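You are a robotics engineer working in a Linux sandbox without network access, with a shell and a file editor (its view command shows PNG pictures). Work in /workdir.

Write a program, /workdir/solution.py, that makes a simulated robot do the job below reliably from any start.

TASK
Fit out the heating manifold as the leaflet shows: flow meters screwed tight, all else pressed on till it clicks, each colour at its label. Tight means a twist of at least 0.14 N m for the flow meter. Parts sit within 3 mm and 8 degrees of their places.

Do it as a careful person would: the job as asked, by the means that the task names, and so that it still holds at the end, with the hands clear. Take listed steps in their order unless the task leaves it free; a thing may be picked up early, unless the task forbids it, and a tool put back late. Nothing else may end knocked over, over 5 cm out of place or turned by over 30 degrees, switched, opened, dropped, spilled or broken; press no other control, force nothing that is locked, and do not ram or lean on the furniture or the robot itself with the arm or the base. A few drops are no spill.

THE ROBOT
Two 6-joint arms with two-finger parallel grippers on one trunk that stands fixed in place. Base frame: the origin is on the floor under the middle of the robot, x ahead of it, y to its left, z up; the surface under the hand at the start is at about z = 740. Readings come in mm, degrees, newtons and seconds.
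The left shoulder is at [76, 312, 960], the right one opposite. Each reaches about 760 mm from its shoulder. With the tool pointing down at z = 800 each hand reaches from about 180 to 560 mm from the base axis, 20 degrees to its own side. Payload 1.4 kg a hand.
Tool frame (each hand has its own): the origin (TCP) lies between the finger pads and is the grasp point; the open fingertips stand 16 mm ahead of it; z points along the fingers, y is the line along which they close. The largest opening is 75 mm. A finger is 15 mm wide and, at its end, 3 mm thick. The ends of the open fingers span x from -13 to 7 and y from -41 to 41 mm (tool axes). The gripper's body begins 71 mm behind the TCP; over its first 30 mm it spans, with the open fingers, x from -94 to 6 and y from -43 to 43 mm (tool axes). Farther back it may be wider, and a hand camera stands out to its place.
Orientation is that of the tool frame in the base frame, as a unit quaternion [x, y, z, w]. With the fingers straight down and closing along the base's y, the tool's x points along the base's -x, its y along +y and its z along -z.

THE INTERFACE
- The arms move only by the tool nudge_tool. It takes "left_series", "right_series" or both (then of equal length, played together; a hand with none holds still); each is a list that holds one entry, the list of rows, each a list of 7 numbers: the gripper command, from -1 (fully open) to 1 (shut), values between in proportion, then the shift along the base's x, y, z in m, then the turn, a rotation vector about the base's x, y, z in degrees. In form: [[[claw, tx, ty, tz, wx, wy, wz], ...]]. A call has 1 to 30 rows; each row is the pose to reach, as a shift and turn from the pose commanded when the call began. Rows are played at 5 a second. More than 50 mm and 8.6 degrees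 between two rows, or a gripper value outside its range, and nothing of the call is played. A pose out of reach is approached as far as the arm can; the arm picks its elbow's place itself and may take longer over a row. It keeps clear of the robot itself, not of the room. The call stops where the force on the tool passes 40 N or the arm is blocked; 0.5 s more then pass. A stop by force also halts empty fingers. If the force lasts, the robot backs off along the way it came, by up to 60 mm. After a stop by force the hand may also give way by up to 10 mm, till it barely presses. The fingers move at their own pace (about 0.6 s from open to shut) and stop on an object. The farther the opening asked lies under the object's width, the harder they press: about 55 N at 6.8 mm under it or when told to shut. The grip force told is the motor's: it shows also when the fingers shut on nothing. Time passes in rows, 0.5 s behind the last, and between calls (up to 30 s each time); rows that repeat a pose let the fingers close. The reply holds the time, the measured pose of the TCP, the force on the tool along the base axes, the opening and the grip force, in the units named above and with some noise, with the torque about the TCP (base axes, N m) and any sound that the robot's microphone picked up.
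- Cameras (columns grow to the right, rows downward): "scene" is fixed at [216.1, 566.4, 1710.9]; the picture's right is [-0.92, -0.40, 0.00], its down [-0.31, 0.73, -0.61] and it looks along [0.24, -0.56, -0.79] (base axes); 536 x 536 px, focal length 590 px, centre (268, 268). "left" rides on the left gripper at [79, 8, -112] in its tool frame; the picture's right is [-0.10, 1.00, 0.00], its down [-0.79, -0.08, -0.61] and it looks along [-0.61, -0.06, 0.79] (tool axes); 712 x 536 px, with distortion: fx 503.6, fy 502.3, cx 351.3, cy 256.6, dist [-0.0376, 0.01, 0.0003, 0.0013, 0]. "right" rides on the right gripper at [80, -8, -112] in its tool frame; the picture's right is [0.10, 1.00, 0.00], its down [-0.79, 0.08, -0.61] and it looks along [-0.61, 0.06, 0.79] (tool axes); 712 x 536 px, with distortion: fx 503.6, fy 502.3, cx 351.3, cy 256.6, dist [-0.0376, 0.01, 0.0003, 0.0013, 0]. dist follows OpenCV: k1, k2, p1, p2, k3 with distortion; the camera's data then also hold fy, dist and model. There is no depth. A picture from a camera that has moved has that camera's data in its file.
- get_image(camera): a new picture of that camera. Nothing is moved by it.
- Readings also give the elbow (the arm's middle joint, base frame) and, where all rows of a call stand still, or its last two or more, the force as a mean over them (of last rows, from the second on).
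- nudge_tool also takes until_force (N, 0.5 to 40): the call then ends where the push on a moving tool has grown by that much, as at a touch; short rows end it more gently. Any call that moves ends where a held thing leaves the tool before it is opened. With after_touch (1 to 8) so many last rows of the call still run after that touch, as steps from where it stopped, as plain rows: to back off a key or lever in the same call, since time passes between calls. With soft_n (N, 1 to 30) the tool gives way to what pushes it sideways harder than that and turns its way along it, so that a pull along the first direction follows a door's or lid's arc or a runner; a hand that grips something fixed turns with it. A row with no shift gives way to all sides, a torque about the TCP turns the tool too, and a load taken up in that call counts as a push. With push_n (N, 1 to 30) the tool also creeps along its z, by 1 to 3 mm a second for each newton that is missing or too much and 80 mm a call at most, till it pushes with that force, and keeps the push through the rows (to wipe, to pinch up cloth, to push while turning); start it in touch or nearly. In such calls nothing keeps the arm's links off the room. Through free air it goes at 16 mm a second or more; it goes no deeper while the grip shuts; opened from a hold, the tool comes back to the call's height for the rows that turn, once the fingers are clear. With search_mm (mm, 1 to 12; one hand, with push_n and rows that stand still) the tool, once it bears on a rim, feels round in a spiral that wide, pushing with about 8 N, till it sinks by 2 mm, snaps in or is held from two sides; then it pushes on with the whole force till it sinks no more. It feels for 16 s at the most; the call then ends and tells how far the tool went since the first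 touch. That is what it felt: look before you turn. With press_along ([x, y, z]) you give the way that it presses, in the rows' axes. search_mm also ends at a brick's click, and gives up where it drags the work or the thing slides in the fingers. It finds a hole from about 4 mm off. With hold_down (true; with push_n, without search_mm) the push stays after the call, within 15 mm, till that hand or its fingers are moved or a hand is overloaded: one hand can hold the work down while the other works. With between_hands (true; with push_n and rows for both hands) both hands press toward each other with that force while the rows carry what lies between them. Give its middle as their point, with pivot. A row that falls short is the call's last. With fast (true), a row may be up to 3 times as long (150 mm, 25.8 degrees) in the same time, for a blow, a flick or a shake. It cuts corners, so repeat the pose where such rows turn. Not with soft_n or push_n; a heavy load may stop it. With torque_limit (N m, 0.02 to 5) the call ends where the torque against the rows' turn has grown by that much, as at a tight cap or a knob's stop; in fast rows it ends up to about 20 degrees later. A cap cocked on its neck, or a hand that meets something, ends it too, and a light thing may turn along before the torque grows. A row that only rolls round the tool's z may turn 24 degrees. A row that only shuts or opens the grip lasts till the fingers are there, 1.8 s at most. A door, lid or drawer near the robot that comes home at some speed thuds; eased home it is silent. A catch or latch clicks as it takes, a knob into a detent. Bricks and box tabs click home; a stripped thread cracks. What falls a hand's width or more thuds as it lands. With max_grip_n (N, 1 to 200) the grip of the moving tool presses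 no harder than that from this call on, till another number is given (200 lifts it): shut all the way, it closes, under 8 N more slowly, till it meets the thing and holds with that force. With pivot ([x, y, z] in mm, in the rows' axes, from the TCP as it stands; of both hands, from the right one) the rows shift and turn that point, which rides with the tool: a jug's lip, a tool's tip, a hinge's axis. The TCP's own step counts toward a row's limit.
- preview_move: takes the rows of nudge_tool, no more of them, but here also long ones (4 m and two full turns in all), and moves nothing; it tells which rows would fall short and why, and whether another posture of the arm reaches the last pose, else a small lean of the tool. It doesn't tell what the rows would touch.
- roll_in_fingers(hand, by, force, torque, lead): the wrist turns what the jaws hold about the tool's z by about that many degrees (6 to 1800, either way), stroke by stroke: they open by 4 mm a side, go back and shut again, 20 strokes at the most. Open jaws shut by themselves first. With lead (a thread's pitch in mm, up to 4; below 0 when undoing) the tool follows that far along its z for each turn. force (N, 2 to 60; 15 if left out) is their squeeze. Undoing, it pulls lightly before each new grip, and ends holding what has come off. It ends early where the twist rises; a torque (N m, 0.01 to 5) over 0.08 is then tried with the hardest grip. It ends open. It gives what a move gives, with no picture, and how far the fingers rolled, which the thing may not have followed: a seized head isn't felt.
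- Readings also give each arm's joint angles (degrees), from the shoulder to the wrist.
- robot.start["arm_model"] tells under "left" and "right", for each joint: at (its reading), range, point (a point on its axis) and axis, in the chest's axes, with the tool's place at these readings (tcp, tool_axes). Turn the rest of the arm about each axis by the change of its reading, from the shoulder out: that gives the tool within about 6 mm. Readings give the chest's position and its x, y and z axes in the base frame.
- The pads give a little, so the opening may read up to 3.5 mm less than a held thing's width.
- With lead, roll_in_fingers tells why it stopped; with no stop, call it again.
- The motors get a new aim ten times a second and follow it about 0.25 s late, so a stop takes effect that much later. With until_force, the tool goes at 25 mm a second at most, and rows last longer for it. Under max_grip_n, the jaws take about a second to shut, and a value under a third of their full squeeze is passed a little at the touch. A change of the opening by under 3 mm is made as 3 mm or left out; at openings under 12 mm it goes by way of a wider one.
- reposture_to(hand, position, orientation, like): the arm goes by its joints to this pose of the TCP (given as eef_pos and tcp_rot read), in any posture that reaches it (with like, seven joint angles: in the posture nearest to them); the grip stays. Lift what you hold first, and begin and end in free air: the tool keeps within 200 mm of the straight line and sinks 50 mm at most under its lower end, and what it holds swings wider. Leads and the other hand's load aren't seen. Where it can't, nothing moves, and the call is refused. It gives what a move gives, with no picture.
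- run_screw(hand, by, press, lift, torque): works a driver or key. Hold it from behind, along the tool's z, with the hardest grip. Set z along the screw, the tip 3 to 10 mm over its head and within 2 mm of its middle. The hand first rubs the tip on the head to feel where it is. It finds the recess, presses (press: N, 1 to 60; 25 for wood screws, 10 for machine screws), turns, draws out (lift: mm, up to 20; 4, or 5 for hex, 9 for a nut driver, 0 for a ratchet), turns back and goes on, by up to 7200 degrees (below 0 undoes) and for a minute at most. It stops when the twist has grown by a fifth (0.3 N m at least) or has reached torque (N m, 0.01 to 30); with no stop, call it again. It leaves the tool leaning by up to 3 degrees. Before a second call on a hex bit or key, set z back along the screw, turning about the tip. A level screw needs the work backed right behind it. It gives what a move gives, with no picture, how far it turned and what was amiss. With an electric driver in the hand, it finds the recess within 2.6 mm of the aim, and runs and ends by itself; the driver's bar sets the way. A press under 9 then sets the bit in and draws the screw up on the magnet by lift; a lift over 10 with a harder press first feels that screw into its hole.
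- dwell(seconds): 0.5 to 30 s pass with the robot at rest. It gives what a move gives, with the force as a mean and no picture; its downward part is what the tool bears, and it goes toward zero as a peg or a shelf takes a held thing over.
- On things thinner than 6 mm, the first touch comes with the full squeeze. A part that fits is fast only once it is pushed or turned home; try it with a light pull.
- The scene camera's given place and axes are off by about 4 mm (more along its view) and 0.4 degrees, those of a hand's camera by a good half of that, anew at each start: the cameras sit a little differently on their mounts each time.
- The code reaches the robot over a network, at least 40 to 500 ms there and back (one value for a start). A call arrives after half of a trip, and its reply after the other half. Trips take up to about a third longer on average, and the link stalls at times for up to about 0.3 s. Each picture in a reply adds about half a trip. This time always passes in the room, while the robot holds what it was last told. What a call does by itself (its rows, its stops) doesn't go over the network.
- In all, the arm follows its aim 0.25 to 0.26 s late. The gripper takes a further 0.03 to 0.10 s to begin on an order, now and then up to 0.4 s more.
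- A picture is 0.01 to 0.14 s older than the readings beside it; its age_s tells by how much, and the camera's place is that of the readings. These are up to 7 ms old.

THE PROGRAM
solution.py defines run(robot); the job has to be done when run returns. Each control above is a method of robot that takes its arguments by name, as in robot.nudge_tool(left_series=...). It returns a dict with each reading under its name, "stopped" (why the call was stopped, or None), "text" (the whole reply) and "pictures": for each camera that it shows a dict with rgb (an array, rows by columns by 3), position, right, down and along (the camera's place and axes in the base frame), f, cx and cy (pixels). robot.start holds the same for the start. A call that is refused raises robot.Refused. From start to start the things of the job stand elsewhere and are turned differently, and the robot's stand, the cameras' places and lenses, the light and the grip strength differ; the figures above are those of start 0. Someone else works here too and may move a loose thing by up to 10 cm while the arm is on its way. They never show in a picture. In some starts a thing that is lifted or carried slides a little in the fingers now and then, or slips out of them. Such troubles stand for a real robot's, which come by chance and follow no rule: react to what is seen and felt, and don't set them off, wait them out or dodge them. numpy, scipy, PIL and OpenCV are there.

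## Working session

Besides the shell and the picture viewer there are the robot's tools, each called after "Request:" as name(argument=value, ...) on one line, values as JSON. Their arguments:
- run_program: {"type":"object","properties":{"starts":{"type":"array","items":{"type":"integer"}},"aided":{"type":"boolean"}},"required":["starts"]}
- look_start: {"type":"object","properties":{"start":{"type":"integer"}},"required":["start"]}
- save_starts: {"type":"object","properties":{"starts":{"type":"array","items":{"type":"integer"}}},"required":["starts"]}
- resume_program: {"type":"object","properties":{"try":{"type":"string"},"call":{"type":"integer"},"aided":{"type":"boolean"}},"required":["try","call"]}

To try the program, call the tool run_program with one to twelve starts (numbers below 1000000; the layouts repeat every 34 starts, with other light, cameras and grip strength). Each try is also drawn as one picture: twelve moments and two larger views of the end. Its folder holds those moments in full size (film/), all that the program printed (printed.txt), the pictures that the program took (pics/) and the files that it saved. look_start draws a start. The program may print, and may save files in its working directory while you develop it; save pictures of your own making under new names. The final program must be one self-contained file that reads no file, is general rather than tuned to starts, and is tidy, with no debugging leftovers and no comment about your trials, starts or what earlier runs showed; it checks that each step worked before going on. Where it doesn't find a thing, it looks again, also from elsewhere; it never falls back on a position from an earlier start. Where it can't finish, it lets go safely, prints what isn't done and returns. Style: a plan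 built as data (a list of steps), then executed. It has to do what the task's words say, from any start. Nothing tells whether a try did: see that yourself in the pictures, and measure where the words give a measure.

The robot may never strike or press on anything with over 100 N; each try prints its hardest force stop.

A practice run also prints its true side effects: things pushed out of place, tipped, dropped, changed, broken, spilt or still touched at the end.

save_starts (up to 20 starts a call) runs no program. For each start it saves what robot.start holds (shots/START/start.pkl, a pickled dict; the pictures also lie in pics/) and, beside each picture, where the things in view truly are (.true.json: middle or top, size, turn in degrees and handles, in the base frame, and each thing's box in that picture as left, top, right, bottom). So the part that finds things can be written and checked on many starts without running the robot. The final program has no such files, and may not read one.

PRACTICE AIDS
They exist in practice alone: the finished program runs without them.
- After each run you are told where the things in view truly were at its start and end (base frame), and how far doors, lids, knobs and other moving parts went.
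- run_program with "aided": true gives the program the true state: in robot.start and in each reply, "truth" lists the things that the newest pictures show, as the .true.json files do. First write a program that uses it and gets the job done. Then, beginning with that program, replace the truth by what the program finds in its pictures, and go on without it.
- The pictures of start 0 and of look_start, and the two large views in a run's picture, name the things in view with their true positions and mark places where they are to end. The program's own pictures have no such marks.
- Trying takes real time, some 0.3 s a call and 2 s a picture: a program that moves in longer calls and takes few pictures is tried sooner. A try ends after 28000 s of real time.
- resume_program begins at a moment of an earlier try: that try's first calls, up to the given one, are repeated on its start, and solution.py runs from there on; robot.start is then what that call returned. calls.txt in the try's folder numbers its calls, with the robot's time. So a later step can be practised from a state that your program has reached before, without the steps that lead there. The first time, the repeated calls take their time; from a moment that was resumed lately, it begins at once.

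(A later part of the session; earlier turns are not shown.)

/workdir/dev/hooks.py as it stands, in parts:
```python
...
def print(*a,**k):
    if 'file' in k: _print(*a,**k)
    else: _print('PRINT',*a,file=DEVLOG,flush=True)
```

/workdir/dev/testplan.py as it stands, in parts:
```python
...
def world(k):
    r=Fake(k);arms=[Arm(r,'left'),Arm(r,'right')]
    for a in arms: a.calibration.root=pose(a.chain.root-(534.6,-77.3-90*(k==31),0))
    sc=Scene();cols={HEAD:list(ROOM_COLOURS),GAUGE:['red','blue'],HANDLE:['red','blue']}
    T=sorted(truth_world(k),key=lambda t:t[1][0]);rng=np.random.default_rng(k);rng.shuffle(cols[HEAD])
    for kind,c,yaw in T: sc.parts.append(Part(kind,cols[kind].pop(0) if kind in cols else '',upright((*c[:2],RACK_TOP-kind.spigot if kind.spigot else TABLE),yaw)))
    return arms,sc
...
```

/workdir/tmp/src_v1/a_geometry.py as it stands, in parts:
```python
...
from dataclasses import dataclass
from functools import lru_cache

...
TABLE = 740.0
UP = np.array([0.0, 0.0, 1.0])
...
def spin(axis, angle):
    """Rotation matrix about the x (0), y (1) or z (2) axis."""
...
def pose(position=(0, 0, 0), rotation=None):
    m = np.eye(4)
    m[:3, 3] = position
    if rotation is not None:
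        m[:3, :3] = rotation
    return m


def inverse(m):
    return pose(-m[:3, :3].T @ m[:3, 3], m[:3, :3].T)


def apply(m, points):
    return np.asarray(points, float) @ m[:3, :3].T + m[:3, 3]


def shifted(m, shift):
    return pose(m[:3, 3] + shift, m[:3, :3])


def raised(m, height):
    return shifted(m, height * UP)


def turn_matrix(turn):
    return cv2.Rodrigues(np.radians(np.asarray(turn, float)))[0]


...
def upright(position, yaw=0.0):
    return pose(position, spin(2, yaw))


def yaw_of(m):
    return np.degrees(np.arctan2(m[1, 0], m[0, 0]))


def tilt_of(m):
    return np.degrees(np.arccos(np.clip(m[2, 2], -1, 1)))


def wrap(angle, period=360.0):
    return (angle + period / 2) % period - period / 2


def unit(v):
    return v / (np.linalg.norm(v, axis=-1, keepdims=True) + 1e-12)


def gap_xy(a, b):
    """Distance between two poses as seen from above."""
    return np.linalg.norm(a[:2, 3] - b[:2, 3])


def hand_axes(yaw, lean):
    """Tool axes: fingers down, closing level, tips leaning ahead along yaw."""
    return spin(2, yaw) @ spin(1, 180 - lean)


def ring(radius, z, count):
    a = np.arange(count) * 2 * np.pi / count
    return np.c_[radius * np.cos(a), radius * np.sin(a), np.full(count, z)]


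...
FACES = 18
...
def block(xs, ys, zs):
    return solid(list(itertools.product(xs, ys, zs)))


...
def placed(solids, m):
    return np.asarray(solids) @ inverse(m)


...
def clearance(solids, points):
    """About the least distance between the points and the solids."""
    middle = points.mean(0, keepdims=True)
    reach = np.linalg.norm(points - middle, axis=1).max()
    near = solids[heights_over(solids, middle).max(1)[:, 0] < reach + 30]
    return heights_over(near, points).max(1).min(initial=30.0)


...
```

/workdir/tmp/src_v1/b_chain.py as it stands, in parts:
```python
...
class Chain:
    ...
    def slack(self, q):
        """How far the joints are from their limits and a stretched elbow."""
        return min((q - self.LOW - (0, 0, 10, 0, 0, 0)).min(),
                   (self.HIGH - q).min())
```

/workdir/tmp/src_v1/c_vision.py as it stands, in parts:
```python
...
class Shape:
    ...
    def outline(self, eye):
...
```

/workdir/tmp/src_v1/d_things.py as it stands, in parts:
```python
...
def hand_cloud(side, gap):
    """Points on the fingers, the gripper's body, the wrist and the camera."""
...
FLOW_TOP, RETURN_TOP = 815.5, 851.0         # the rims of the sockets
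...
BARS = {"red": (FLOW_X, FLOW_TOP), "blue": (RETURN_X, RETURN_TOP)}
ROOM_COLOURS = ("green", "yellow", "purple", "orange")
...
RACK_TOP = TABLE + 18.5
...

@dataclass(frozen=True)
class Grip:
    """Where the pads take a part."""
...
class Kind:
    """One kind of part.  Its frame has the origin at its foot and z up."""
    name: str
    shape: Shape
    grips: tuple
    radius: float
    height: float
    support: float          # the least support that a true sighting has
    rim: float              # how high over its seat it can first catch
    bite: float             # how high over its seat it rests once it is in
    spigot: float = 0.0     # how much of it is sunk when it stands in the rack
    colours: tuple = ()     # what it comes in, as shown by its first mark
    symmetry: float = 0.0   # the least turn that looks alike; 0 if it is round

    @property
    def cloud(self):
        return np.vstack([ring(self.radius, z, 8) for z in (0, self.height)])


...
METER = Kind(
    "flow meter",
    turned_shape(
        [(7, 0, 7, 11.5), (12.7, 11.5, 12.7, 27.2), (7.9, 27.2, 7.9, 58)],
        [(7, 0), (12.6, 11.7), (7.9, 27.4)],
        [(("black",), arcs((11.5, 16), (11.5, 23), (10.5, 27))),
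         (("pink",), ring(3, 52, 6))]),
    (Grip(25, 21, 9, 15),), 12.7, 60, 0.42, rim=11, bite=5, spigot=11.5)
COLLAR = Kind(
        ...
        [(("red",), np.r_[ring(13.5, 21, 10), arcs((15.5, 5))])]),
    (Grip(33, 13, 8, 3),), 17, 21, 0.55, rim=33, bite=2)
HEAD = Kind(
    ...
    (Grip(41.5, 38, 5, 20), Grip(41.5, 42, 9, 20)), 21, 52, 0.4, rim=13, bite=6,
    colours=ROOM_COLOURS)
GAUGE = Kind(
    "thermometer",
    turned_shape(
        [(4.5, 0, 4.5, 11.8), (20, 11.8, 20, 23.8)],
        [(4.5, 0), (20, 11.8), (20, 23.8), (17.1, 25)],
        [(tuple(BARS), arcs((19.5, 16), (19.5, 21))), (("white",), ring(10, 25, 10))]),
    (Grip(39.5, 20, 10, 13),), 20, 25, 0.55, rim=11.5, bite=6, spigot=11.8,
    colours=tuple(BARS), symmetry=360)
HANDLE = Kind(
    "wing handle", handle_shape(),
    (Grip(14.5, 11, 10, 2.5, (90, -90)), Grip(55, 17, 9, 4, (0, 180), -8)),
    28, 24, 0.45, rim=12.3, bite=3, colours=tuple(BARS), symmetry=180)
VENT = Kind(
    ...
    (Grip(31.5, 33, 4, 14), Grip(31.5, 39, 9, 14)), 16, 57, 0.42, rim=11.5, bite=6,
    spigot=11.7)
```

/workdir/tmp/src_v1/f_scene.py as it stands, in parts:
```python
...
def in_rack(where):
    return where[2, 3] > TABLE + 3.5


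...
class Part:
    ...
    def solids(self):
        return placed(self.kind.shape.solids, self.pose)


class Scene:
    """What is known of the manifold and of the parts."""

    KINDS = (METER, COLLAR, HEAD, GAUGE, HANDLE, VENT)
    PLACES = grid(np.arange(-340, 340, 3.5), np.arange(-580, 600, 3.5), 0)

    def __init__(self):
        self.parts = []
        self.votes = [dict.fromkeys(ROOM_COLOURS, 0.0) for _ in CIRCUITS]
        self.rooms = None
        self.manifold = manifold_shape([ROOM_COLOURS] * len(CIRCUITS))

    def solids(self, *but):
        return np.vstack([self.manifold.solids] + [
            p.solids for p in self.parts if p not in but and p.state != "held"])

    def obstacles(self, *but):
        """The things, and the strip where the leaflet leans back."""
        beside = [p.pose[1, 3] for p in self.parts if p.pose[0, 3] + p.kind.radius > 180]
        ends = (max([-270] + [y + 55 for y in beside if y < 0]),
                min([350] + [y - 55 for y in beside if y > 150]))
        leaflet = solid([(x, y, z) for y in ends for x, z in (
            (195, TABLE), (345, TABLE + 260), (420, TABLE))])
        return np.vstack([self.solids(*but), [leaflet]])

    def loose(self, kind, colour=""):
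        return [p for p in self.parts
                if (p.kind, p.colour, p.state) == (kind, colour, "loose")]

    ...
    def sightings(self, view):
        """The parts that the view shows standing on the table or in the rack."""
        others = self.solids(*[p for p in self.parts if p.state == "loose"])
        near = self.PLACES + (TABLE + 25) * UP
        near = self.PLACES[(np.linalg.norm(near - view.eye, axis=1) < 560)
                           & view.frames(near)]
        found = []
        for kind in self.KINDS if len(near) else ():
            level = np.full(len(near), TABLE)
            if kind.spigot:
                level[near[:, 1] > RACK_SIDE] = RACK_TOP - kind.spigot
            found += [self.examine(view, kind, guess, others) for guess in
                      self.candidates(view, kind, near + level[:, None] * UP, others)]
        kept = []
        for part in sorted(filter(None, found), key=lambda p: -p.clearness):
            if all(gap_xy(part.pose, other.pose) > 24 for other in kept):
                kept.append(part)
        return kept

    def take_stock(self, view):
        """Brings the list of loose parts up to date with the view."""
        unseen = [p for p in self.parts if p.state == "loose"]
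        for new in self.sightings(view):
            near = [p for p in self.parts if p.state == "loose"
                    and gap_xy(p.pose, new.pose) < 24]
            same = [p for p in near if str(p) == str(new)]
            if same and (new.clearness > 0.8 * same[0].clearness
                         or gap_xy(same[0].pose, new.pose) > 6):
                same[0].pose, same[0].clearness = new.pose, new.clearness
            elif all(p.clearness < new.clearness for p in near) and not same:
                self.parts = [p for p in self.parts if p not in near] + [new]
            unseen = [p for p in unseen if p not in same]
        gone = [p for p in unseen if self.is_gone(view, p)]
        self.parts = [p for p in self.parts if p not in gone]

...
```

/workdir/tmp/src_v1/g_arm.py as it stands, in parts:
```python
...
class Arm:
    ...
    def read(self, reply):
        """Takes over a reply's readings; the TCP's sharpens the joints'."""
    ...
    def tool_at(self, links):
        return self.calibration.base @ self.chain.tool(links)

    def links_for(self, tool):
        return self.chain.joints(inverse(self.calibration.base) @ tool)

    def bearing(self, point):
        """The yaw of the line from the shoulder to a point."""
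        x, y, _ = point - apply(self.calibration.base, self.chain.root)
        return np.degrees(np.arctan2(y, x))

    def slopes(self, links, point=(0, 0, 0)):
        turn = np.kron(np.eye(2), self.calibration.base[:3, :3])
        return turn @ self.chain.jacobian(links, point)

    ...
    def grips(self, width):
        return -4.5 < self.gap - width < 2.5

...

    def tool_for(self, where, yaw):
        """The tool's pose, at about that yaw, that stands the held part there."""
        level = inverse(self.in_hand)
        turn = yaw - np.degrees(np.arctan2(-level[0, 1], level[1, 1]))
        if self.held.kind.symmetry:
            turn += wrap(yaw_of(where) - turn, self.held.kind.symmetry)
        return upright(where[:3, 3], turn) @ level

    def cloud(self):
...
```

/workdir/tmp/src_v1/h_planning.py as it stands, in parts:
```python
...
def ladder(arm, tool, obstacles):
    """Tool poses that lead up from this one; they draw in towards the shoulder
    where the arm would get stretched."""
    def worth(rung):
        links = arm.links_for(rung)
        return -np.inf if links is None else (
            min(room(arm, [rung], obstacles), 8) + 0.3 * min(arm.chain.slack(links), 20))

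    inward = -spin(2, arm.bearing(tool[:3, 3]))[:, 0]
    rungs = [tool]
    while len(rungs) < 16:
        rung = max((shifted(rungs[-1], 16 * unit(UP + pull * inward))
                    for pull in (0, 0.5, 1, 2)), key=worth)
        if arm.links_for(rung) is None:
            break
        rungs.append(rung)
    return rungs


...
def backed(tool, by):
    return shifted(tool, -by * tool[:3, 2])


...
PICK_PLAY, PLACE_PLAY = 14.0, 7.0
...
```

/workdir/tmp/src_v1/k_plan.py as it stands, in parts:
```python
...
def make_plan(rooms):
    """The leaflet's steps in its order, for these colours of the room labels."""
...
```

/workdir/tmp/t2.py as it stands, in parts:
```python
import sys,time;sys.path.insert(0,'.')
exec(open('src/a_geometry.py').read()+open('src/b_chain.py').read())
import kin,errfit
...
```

View /workdir/tmp/a.png

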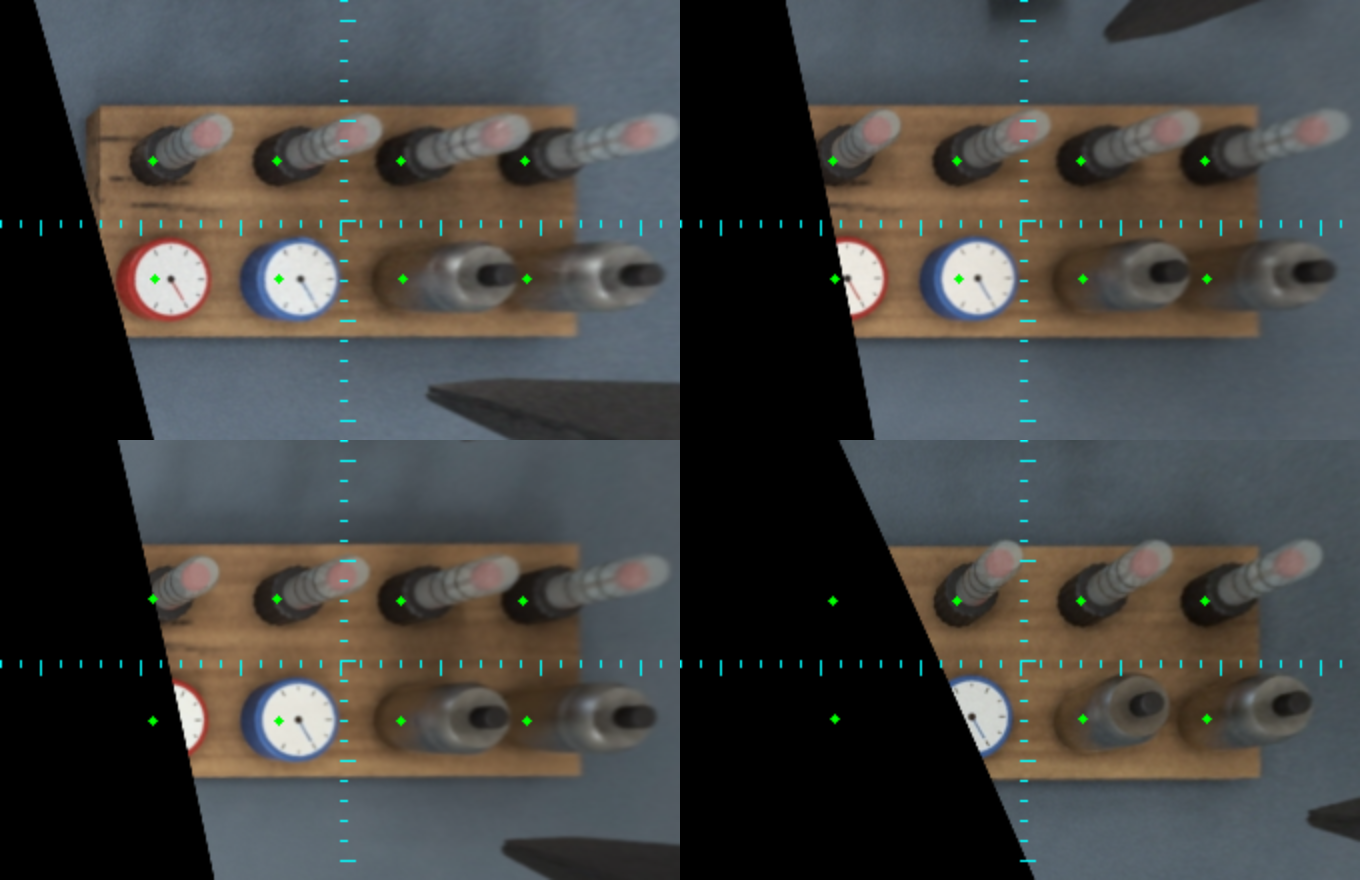

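```bash
cd /workdir; python - <<'E'
def sub(path,*pairs):
    s=open(path).read()
    for a,b in pairs:
        assert a in s,(path,a)
        s=s.replace(a,b)
    open(path,'w').write(s)
sub('src/a_geometry.py',("from functools import lru_cache","from functools import cached_property, lru_cache"),
('''def wrap(angle''','''def stands(m):
    return tilt_of(m) < 15


def heading(tool):
    """The yaw of a tool whose fingers close level."""
    return np.degrees(np.arctan2(-tool[0, 1], tool[1, 1]))


def wrap(angle'''),
('''def turn_matrix''','''def backed(m, by):
    return shifted(m, -by * m[:3, 2])


def turn_matrix'''),
('''def gap_xy(a, b):
    """Distance between two poses as seen from above."""
    return np.linalg.norm(a[:2, 3] - b[:2, 3])


''',''))
sub('src/d_things.py',
('''    symmetry: float = 0.0   # the least turn that looks alike; 0 if it is round
''','''    symmetry: float = 0.0   # the least turn that looks alike; 0 if it is round
    tilts: tuple = ()       # how it can come to lie when it falls
'''),
('''        return np.vstack([ring(self.radius, z, 8) for z in (0, self.height)])
''','''        return self.shape.outline(np.array([0, 1e4, 0]))[::4, :3]

    def resting(self, tilt):
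        """Its pose when it rests on a plane with its middle over the origin."""
        axes = spin(1, tilt)
        lowest = (self.shape.outline(np.array([0, 1e4, 0]))[:, :3] @ axes[2]).min()
        return pose((-axes[0, 2] * self.height / 2, 0, -lowest * (tilt > 0)), axes)
'''),
("rim=11, bite=5, spigot=11.5)","rim=11, bite=5, spigot=11.5,\n    tilts=(90, 98))"),
("rim=33, bite=2)","rim=33, bite=2, tilts=(90, 180))"),
("    colours=ROOM_COLOURS)","    colours=ROOM_COLOURS, tilts=(90, 180))"),
("colours=tuple(BARS), symmetry=360)","colours=tuple(BARS), symmetry=360, tilts=(37, 90, 180))"),
("colours=tuple(BARS), symmetry=180)","colours=tuple(BARS), symmetry=180, tilts=(90, 180))"),
("    spigot=11.7)","    spigot=11.7, tilts=(90,))"))
sub('src/f_scene.py',
('''        return placed(self.kind.shape.solids, self.pose)
''','''        return placed(self.kind.shape.solids, self.pose)

    @property
    def middle(self):
        return apply(self.pose, self.kind.height / 2 * UP)

    def gap(self, other):
        """The distance between two parts as seen from above."""
        return np.linalg.norm((self.middle - other.middle)[:2])
'''),
("gap_xy(part.pose, other.pose)","part.gap(other)"),("gap_xy(p.pose, new.pose)","p.gap(new)"),("gap_xy(same[0].pose, new.pose)","same[0].gap(new)"),
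('''        self.rooms = None
''','''        self.rooms = None
        self.rack = np.zeros((0, FACES, 4))
'''),
('''        """The things, and the strip where the leaflet leans back."""''','''        """The things, the rack, and the strip where the leaflet leans back."""'''),
("np.vstack([self.solids(*but), [leaflet]])","np.vstack([self.solids(*but), self.rack, [leaflet]])"),
('''    def loose(self''','''    def outline_rack(self):
        """Takes the rack to reach a little beyond the parts that stand in it."""
        holes = [p.pose[:2, 3] for p in self.parts if in_rack(p.pose)]
        if holes:
            middle, size, yaw = cv2.minAreaRect(np.float32(holes))
            x, y = np.array(size) / 2 + 27
            self.rack = placed([block((-x, x), (-y, y), (TABLE, RACK_TOP - 3))],
                               upright((*middle, 0), yaw))

    def loose(self'''))
sub('src/g_arm.py',
('''    def bearing(self, point):''','''    def swung(self, tool, by):
        """The pose that the shoulder alone lifts the tool to, that much higher."""
        links = self.links_for(tool)
        links[1] += by / self.slopes(links)[2, 1]
        return self.tool_at(links)

    def bearing(self, point):'''),
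('''    def tool_for(self, where, yaw):
        """The tool's pose, at about that yaw, that stands the held part there."""
        level = inverse(self.in_hand)
        turn = yaw - np.degrees(np.arctan2(-level[0, 1], level[1, 1]))
        if self.held.kind.symmetry:
            turn += wrap(yaw_of(where) - turn, self.held.kind.symmetry)
        return upright(where[:3, 3], turn) @ level
''','''    def tool_for(self, where, turn):
        """The tool's pose that has the held part there.  The part is spun about
        its axis, as far as it then looks alike, till the tool has that turn."""
        on_part = inverse(self.in_hand)
        more, symmetry = turn - heading(on_part), self.held.kind.symmetry
        if symmetry:
            more -= wrap(more, symmetry)
        return where @ upright((0, 0, 0), more) @ on_part
'''))
s=open('src/h_planning.py').read()
s=s[:s.index('@dataclass\nclass Hold')]
s=s.replace('''        rung = max((shifted(rungs[-1], 16 * unit(UP + pull * inward))
                    for pull in (0, 0.5, 1, 2)), key=worth)
        if arm.links_for(rung) is None:
''','''        options = [shifted(rungs[-1], 16 * unit(UP + pull * inward)) for pull in (0, 0.5, 1, 2)]
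        rung = max(options + [arm.swung(rungs[-1], 16)], key=worth)
        if arm.links_for(rung) is None:
''').replace('''    """Tool poses that lead up from this one; they draw in towards the shoulder
    where the arm would get stretched."""''','''    """Tool poses that lead up from this one; they leave the straight line where
    something is in the way or the arm would get stretched."""''')
s+='''PICK_PLAY, PLACE_PLAY = 14.0, 7.0       # how much wider than a part the fingers open


@dataclass(frozen=True)
class Hold:
    """One arm's way of holding a part: the same at the pick and at the place.
    The lean counts from the part's axis, and a tool's turn is its yaw about it."""
    arm: Arm
    grip: Grip
    lean: float

    @property
    def point(self):
        """The grasp point in the tool frame."""
        return self.grip.pad * UP

    def tool(self, where, turn):
        grip, axes = self.grip, hand_axes(turn, self.lean)
        droop = -min(axes[2] @ (x, 0, 17 - grip.pad) for x in (-5, 6.5))
        return where @ pose(max(grip.height, grip.lowest + droop) * UP
                            - grip.pad * axes[:, 2], axes)

    def room(self, tools, obstacles, play):
        """The least room at these tool poses, with the fingers that much wider
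        than the part; 0 if one is out of reach or too near the table."""
        cloud = hand_cloud(self.arm.side, round(self.grip.width + play))
        margins = 1.2 + 0.035 * np.linalg.norm(cloud - self.point, axis=1)
        if (any(self.arm.links_for(tool) is None for tool in tools)
                or (apply(tools[0], cloud)[:, 2] < TABLE + margins).any()):
            return 0
        free = np.inf
        for tool in tools:
            free = min(free, clearance(obstacles, apply(tool, cloud)))
            if free < 1:
                break
        return free


def ways_out(tool):
    """A grasp, and poses on the hand's ways up from it and back along its fingers."""
    return [tool, raised(tool, 20), raised(tool, 45), backed(tool, 25), backed(tool, 60)]


class Stance:
    """A hand on a part, to pick it or, from that high, to place it.  Its worth
    is 0 at best, and less for a lean, a swung wrist, a stretched arm or little
    room.  Its promise is that worth before the room has been looked at."""

    def __init__(self, hold, where, turn, obstacles, hover=None):
        self.hold, self.where, self.turn, self.obstacles = hold, where, turn, obstacles
        self.tool, self.picking = hold.tool(where, turn), hover is None
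        self.promise, arm, lean = -np.inf, hold.arm, 180 - tilt_of(self.tool)
        if lean > 66 or abs(self.tool[2, 1]) > 0.1:
            return
        links = arm.links_for(raised(self.tool, hover or 0))
        if (links is None or arm.chain.slack(links) < 3
                or (hover and arm.links_for(raised(self.tool, hover + 25)) is None)):
            return
        swing = abs(wrap(heading(self.tool) - arm.bearing(where[:3, 3])))
        self.promise = (hold.grip.worth / 2 - 0.125 * lean - 0.04 * swing
                        + 0.4 * min(arm.chain.slack(links) - 14, 0)
                        + 0.3 * min(links[2] - 58, 0))

    @cached_property
    def plain_room(self):
        return self.hold.room(ways_out(self.tool), self.obstacles,
                              PICK_PLAY if self.picking else PLACE_PLAY)

    @cached_property
    def steep_room(self):
        """The room for a hand that comes and goes by the shoulder alone."""
        if not self.picking or self.plain_room > 5 or self.sunk:
            return 0
        tools = [self.hold.arm.swung(self.tool, by) for by in (0, 20, 45, 80)]
        return self.hold.room(tools, self.obstacles, PICK_PLAY)

    @property
    def sunk(self):
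        return stands(self.where) and in_rack(self.where)

    @property
    def steep(self):
        return self.steep_room > self.plain_room

    @property
    def worth(self):
        free = max(self.plain_room, self.steep_room)
        return self.promise + 2 * min(free - 6, 0) if free >= 1 else -np.inf


@dataclass
class Carry:
    """A part's way from where it is to another place, in one hand."""
    part: Part
    pick: Stance
    place: Stance
    worth: float


def free_spots(obstacles):
    """Places on the table, in front of the manifold, to put a part."""
    spots = [(x, y, TABLE) for y in (70, 20, 120, -30, 170, -90, -160, -240)
             for x in (-185, -150, -225)]
    return [spot for spot in spots
            if clearance(obstacles, ring(22, 25, 8) + spot) > 25]


class Planner:
    """Finds ways to carry one part among the obstacles."""

    def __init__(self, arms, part, obstacles):
        self.part, self.obstacles = part, obstacles
        leans = range(10, 63, 4) if stands(part.pose) else range(-178, 180, 4)
        self.holds = [Hold(*hold) for hold in itertools.product(arms, part.kind.grips, leans)]
        self.known = {}

    def turns(self, hold, where):
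        if hold.grip.turns or 15 < tilt_of(where) < 165:
            return hold.grip.turns or (0, 180)
        turns = np.arange(0, 360, 7.5)
        ahead = hold.arm.bearing(where[:3, 3]) - heading(where)
        swings = wrap(turns * np.sign(where[2, 2]) - ahead)
        return turns[abs(swings) < (68 if stands(self.part.pose) else 125)]

    def stances(self, hold, where, hover=None):
        key = hold, where.tobytes(), hover
        if key not in self.known:
            stances = (Stance(hold, where, turn, self.obstacles, hover)
                       for turn in self.turns(hold, where))
            self.known[key] = [s for s in stances if s.promise > -np.inf]
        return self.known[key]

    def carry(self, start, end, least):
        """The best way for one hand from start to end, if it is worth more than least."""
        kind, best = self.part.kind, None
        hover = kind.rim + 8 if end[2, 3] > FLOW_TOP - 20 else 0
        pairs = [(pick, place) for hold in self.holds if self.stances(hold, start)
                 for pick in self.stances(hold, start)
                 for place in self.stances(hold, end, hover)
                 if kind is not GAUGE or pick.turn == place.turn]
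        for pick, place in sorted(pairs, key=lambda pair: -pair[0].promise - pair[1].promise):
            if pick.promise + place.promise <= least:
                break
            if pick.worth + place.promise > least and pick.worth + place.worth > least:
                least = pick.worth + place.worth
                best = Carry(self.part, pick, place, least)
        return best

    def rests(self, spot, tilt):
        """The part's poses on a spot with that tilt, at all yaws that differ."""
        kind = self.part.kind
        period = 360 if 15 < tilt < 165 else kind.symmetry
        return [upright(spot, yaw) @ kind.resting(tilt)
                for yaw in (np.arange(0, period, period / 12) if period else [0])]

    def to_table(self, tilt, least, then=None):
        """The best way to a spot, to rest there with that tilt.  If a carry to
        some place has to follow, the worth is that of the worse of the two."""
        best = None
        for tried, spot in enumerate(free_spots(self.obstacles)):
            if tried >= 3 and least > -20 or tried >= 12 and best:
                break
            for where in self.rests(spot, tilt):
                first = self.carry(self.part.pose, where, least)
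                second = first and (first if then is None else self.carry(where, then, least))
                if second:
                    best, least = first, min(first.worth, second.worth)
                    best.worth = least
        return best

    def towards(self, seat, least):
        """The first carry on the best way to the seat by a spot on the table."""
        return self.to_table(0, least, seat)


def turning_range(hold, where, obstacles):
    """The longest run of turns, going clockwise, with the hand on a part."""
    def fits(turn):
        tool = hold.tool(where, turn)
        return (hold.room(ways_out(tool), obstacles, PICK_PLAY) > 4
                and hold.arm.chain.slack(hold.arm.links_for(tool)) > 6)

    turns = hold.arm.bearing(where[:3, 3]) + np.arange(78, -79, -6)
    runs = [list(run) for fitting, run in itertools.groupby(turns, fits) if fitting]
    return max(runs, key=len, default=[])


def best_turning(arms, where, obstacles):
    """The best hold for screwing a flow meter in there, and its run of turns."""
    holds = [Hold(arm, METER.grips[0], lean) for lean in (14, 18, 22, 26, 32) for arm in arms]
    return max(((hold, turning_range(hold, where, obstacles)) for hold in holds),
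               key=lambda option: len(option[1]) - 0.3 * option[0].lean)
'''
open('src/h_planning.py','w').write(s)
E
cat > dev/sub.py <<'E'
def sub(path,*pairs):
    path='/workdir/'+path;s=open(path).read()
    for a,b in pairs:
        assert a in s,(path,a)
        s=s.replace(a,b)
    open(path,'w').write(s)
def between(path,a,b,new):
    path='/workdir/'+path;s=open(path).read();i=s.index(a);j=s.index(b,i) if b else len(s)
    open(path,'w').write(s[:i]+new+s[j:])
E
cat > dev/t12.py <<'E'
from testplan import *
# which righting carries exist, by kind, tilt, place and heading
arms,sc=world(1);sc.parts=[]
seats={st.kind:st.seat for st in make_plan(ROOM_COLOURS)[::-1]}
for kind in Scene.KINDS:
  for tilt in kind.tilts:
    for spot in ((-185,70),(0,-330)):
        t=time.time();row=[]
        for yaw in ([0] if tilt==180 and kind is not HANDLE else range(0,360,45)):
            p=Part(kind,'',upright((*spot,TABLE),yaw)@kind.resting(tilt));P=Planner(arms,p,sc.obstacles())
            if tilt<170: 
                a=P.carry(p.pose,seats[kind],-60) if kind is not GAUGE else None;b=max(filter(None,[P.carry(p.pose,w,-60) for w in P.rests((-185,70,TABLE),0)]),key=lambda c:c.worth,default=None)
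            else: a=None;b=max(filter(None,[P.carry(p.pose,w,-60) for w in P.rests((-185,70,TABLE),90)]),key=lambda c:c.worth,default=None)
            row.append('/'.join(f'{c.pick.hold.lean}:{c.worth:.0f}' if c else '-' for c in(a,b)))
        print(kind.name[:6],tilt,spot,*row,f'{time.time()-t:.0f}s',flush=True)
E
cd dev; timeout 560 python t12.py
```

```text
flow m 90 (-185, 70) -/- 66:-23/- -42:-22/-38:-16 62:-19/-38:-15 -46:-22/-38:-16 62:-19/-42:-15 -38:-22/-42:-16 66:-23/- 3s
flow m 90 (0, -330) -/- -/- 62:-20/54:-16 -38:-21/-42:-16 -38:-21/-42:-15 -38:-22/-42:-17 -66:-28/- -/- 1s
flow m 98 (-185, 70) -/- -66:-29/- -46:-23/- 62:-20/- -46:-23/- 62:-20/- -46:-23/- -/- 2s
flow m 98 (0, -330) -/- -/- 62:-21/- -46:-22/- -46:-22/- -46:-23/- -66:-34/- -/- 1s
lock c 90 (-185, 70) -/- -62:-25/- -38:-17/- 66:-15/- -42:-18/- 66:-15/- -42:-18/- -62:-25/- 2s
lock c 90 (0, -330) -/- -/- 66:-15/- -42:-17/- -42:-16/- -42:-18/- -58:-28/- -/- 1s
lock c 180 (-185, 70) -/- 2s
lock c 180 (0, -330) -/- 1s
valve  90 (-185, 70) -/- -/- -54:-26/-38:-16 66:-15/-38:-15 -54:-26/-34:-16 66:-15/-34:-14 -58:-27/-34:-16 -/- 3s
valve  90 (0, -330) -/- -/- 62:-15/62:-15 -58:-26/-34:-15 -58:-26/-34:-15 50:-18/-34:-16 -58:-39/- -/- 2s
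valve  180 (-185, 70) -/- 3s
valve  180 (0, -330) -/- 2s
thermo 37 (-185, 70) -/26:-7 -/30:-5 -/-2:-7 -/-2:-5 -/-2:-7 -/-2:-5 -/30:-7 -/34:-5 14s
thermo 37 (0, -330) -/46:-8 -/46:-10 -/-2:-8 -/-2:-6 -/-2:-6 -/-2:-7 -/38:-9 -/46:-9 6s
thermo 90 (-185, 70) -/- -/- -/-42:-17 -/-42:-15 -/-34:-16 -/-34:-14 -/-34:-16 -/- 8s
thermo 90 (0, -330) -/- -/- -/50:-16 -/-34:-15 -/-34:-15 -/-34:-16 -/- -/- 4s
thermo 180 (-185, 70) -/- 0s
thermo 180 (0, -330) -/- 0s
wing h 90 (-185, 70) -/- -/- -/- -/- -/- -/- -/- -/- 1s
wing h 90 (0, -330) -/- -/- -/- -/- -/- -/- -/- -/- 1s
wing h 180 (-185, 70) -/- -/- -/- -/- -/- -/- -/- -/- 1s
wing h 180 (0, -330) -/- -/- -/- -/- -/- -/- -/- -/- 1s
air ve 90 (-185, 70) -/- -/- -/-38:-16 66:-15/-38:-15 -42:-18/-38:-16 -42:-16/-42:-15 -42:-18/-42:-16 -66:-19/- 3s
air ve 90 (0, -330) -/- -/- 62:-16/62:-16 -42:-17/-42:-16 -42:-16/-42:-15 -42:-18/-42:-17 -66:-24/- -/- 2s
```

```bash
cd /workdir/dev; python - <<'E'
from sub import *
sub('src/d_things.py',
('''    tilts: tuple = ()       # how it can come to lie when it falls
''','''    tilts: tuple = ()       # how it can come to lie when it falls
    spares: tuple = ()      # further grips, for righting it
'''),
("tilts=(90, 98))","tilts=(90, 98), spares=(Grip(15.8, 40, 12, 30, worth=-2),))"),
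("rim=33, bite=2, tilts=(90, 180))","rim=33, bite=2,\n    tilts=(90, 180), spares=(Grip(33, 16, 12, 3, worth=-2), Grip(33, 6, 12, 0, worth=-2)))"),
("colours=ROOM_COLOURS, tilts=(90, 180))","colours=ROOM_COLOURS, tilts=(90, 180), spares=(Grip(41.5, 26, 10, 10, worth=-2),))"),
("symmetry=360, tilts=(37, 90, 180))","symmetry=360, tilts=(37, 90, 180),\n    spares=(Grip(39.5, 15, 13, 0, worth=-2),))"),
("symmetry=180, tilts=(90, 180))","symmetry=180,\n    tilts=(90, 180), spares=(Grip(55, 19, 15, 4, (0, 180), -2), Grip(55, 9, 15, 0, (0, 180), -2)))"))
sub('src/h_planning.py',('''        leans = range(10, 63, 4) if stands(part.pose) else range(-178, 180, 4)
        self.holds = [Hold(*hold) for hold in itertools.product(arms, part.kind.grips, leans)]
''','''        grips, leans = part.kind.grips, range(10, 63, 4)
        if not stands(part.pose):
            grips, leans = grips + part.kind.spares, range(-178, 180, 2)
        self.holds = [Hold(*hold) for hold in itertools.product(arms, grips, leans)]
'''),("margins = 1.2 + 0.035","margins = 0.6 + 0.035"))
E
sed -i "s/f'{c.pick.hold.lean}:{c.worth:.0f}'/f'h{c.pick.hold.grip.height},{c.pick.hold.lean}:{c.worth:.0f}'/; s/range(0,360,45)/range(45,360,90)/" t12.py; timeout 560 python t12.py
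```

```text
flow m 90 (-185, 70) h40,-60:-21/- h40,52:-17/h21,-38:-15 h40,52:-17/h21,-42:-15 h40,-66:-21/- 5s
flow m 90 (0, -330) -/- h40,-42:-19/h21,-42:-16 h40,-42:-20/h21,-42:-17 -/- 2s
flow m 98 (-185, 70) h21,-66:-29/- h40,60:-18/h40,-46:-18 h40,60:-18/h40,-46:-18 -/- 5s
flow m 98 (0, -330) -/- h40,-46:-20/h40,-46:-19 h40,-46:-21/h40,-46:-20 -/- 2s
lock c 90 (-185, 70) h16,-58:-23/- h13,52:-15/h13,-36:-15 h13,52:-15/h13,-36:-14 h16,-64:-21/- 7s
lock c 90 (0, -330) -/- h13,-42:-17/h13,-36:-16 h13,-42:-18/h13,-36:-17 -/- 3s
lock c 180 (-185, 70) -/h6,144:-17 11s
lock c 180 (0, -330) -/h6,-130:-17 5s
valve  90 (-185, 70) h26,-54:-43/- h38,52:-15/h38,-38:-15 h38,52:-15/h42,-34:-14 h26,-58:-36/- 7s
valve  90 (0, -330) -/- h42,-58:-26/h42,-34:-15 h42,48:-17/h42,-34:-16 -/- 2s
valve  180 (-185, 70) -/h26,-124:-16 8s
valve  180 (0, -330) -/h26,-124:-16 4s
thermo 37 (-185, 70) -/h20,30:-5 -/h20,-2:-5 -/h20,-2:-5 -/h20,32:-5 33s
thermo 37 (0, -330) -/h20,44:-10 -/h20,-2:-6 -/h20,-2:-7 -/h20,46:-9 11s
thermo 90 (-185, 70) -/- -/h20,-42:-15 -/h20,-36:-14 -/- 22s
thermo 90 (0, -330) -/- -/h20,-36:-15 -/h20,-36:-16 -/- 8s
thermo 180 (-185, 70) -/- 2s
thermo 180 (0, -330) -/- 1s
wing h 90 (-185, 70) -/- h9,66:-21/h19,54:-17 h19,62:-18/h19,54:-17 -/- 4s
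wing h 90 (0, -330) -/- -/- h19,66:-25/h19,54:-20 -/- 2s
wing h 180 (-185, 70) -/h9,-126:-16 -/h9,-126:-17 -/h9,-126:-16 -/h9,-126:-17 4s
wing h 180 (0, -330) -/h9,-126:-19 -/h9,-126:-18 -/h9,-126:-19 -/h9,-126:-18 2s
air ve 90 (-185, 70) -/- h39,52:-15/h33,-38:-15 h33,-42:-16/h33,-42:-15 h39,-66:-19/- 5s
air ve 90 (0, -330) -/- h33,-42:-17/h33,-42:-16 h39,52:-18/h33,-42:-17 -/- 2s
```

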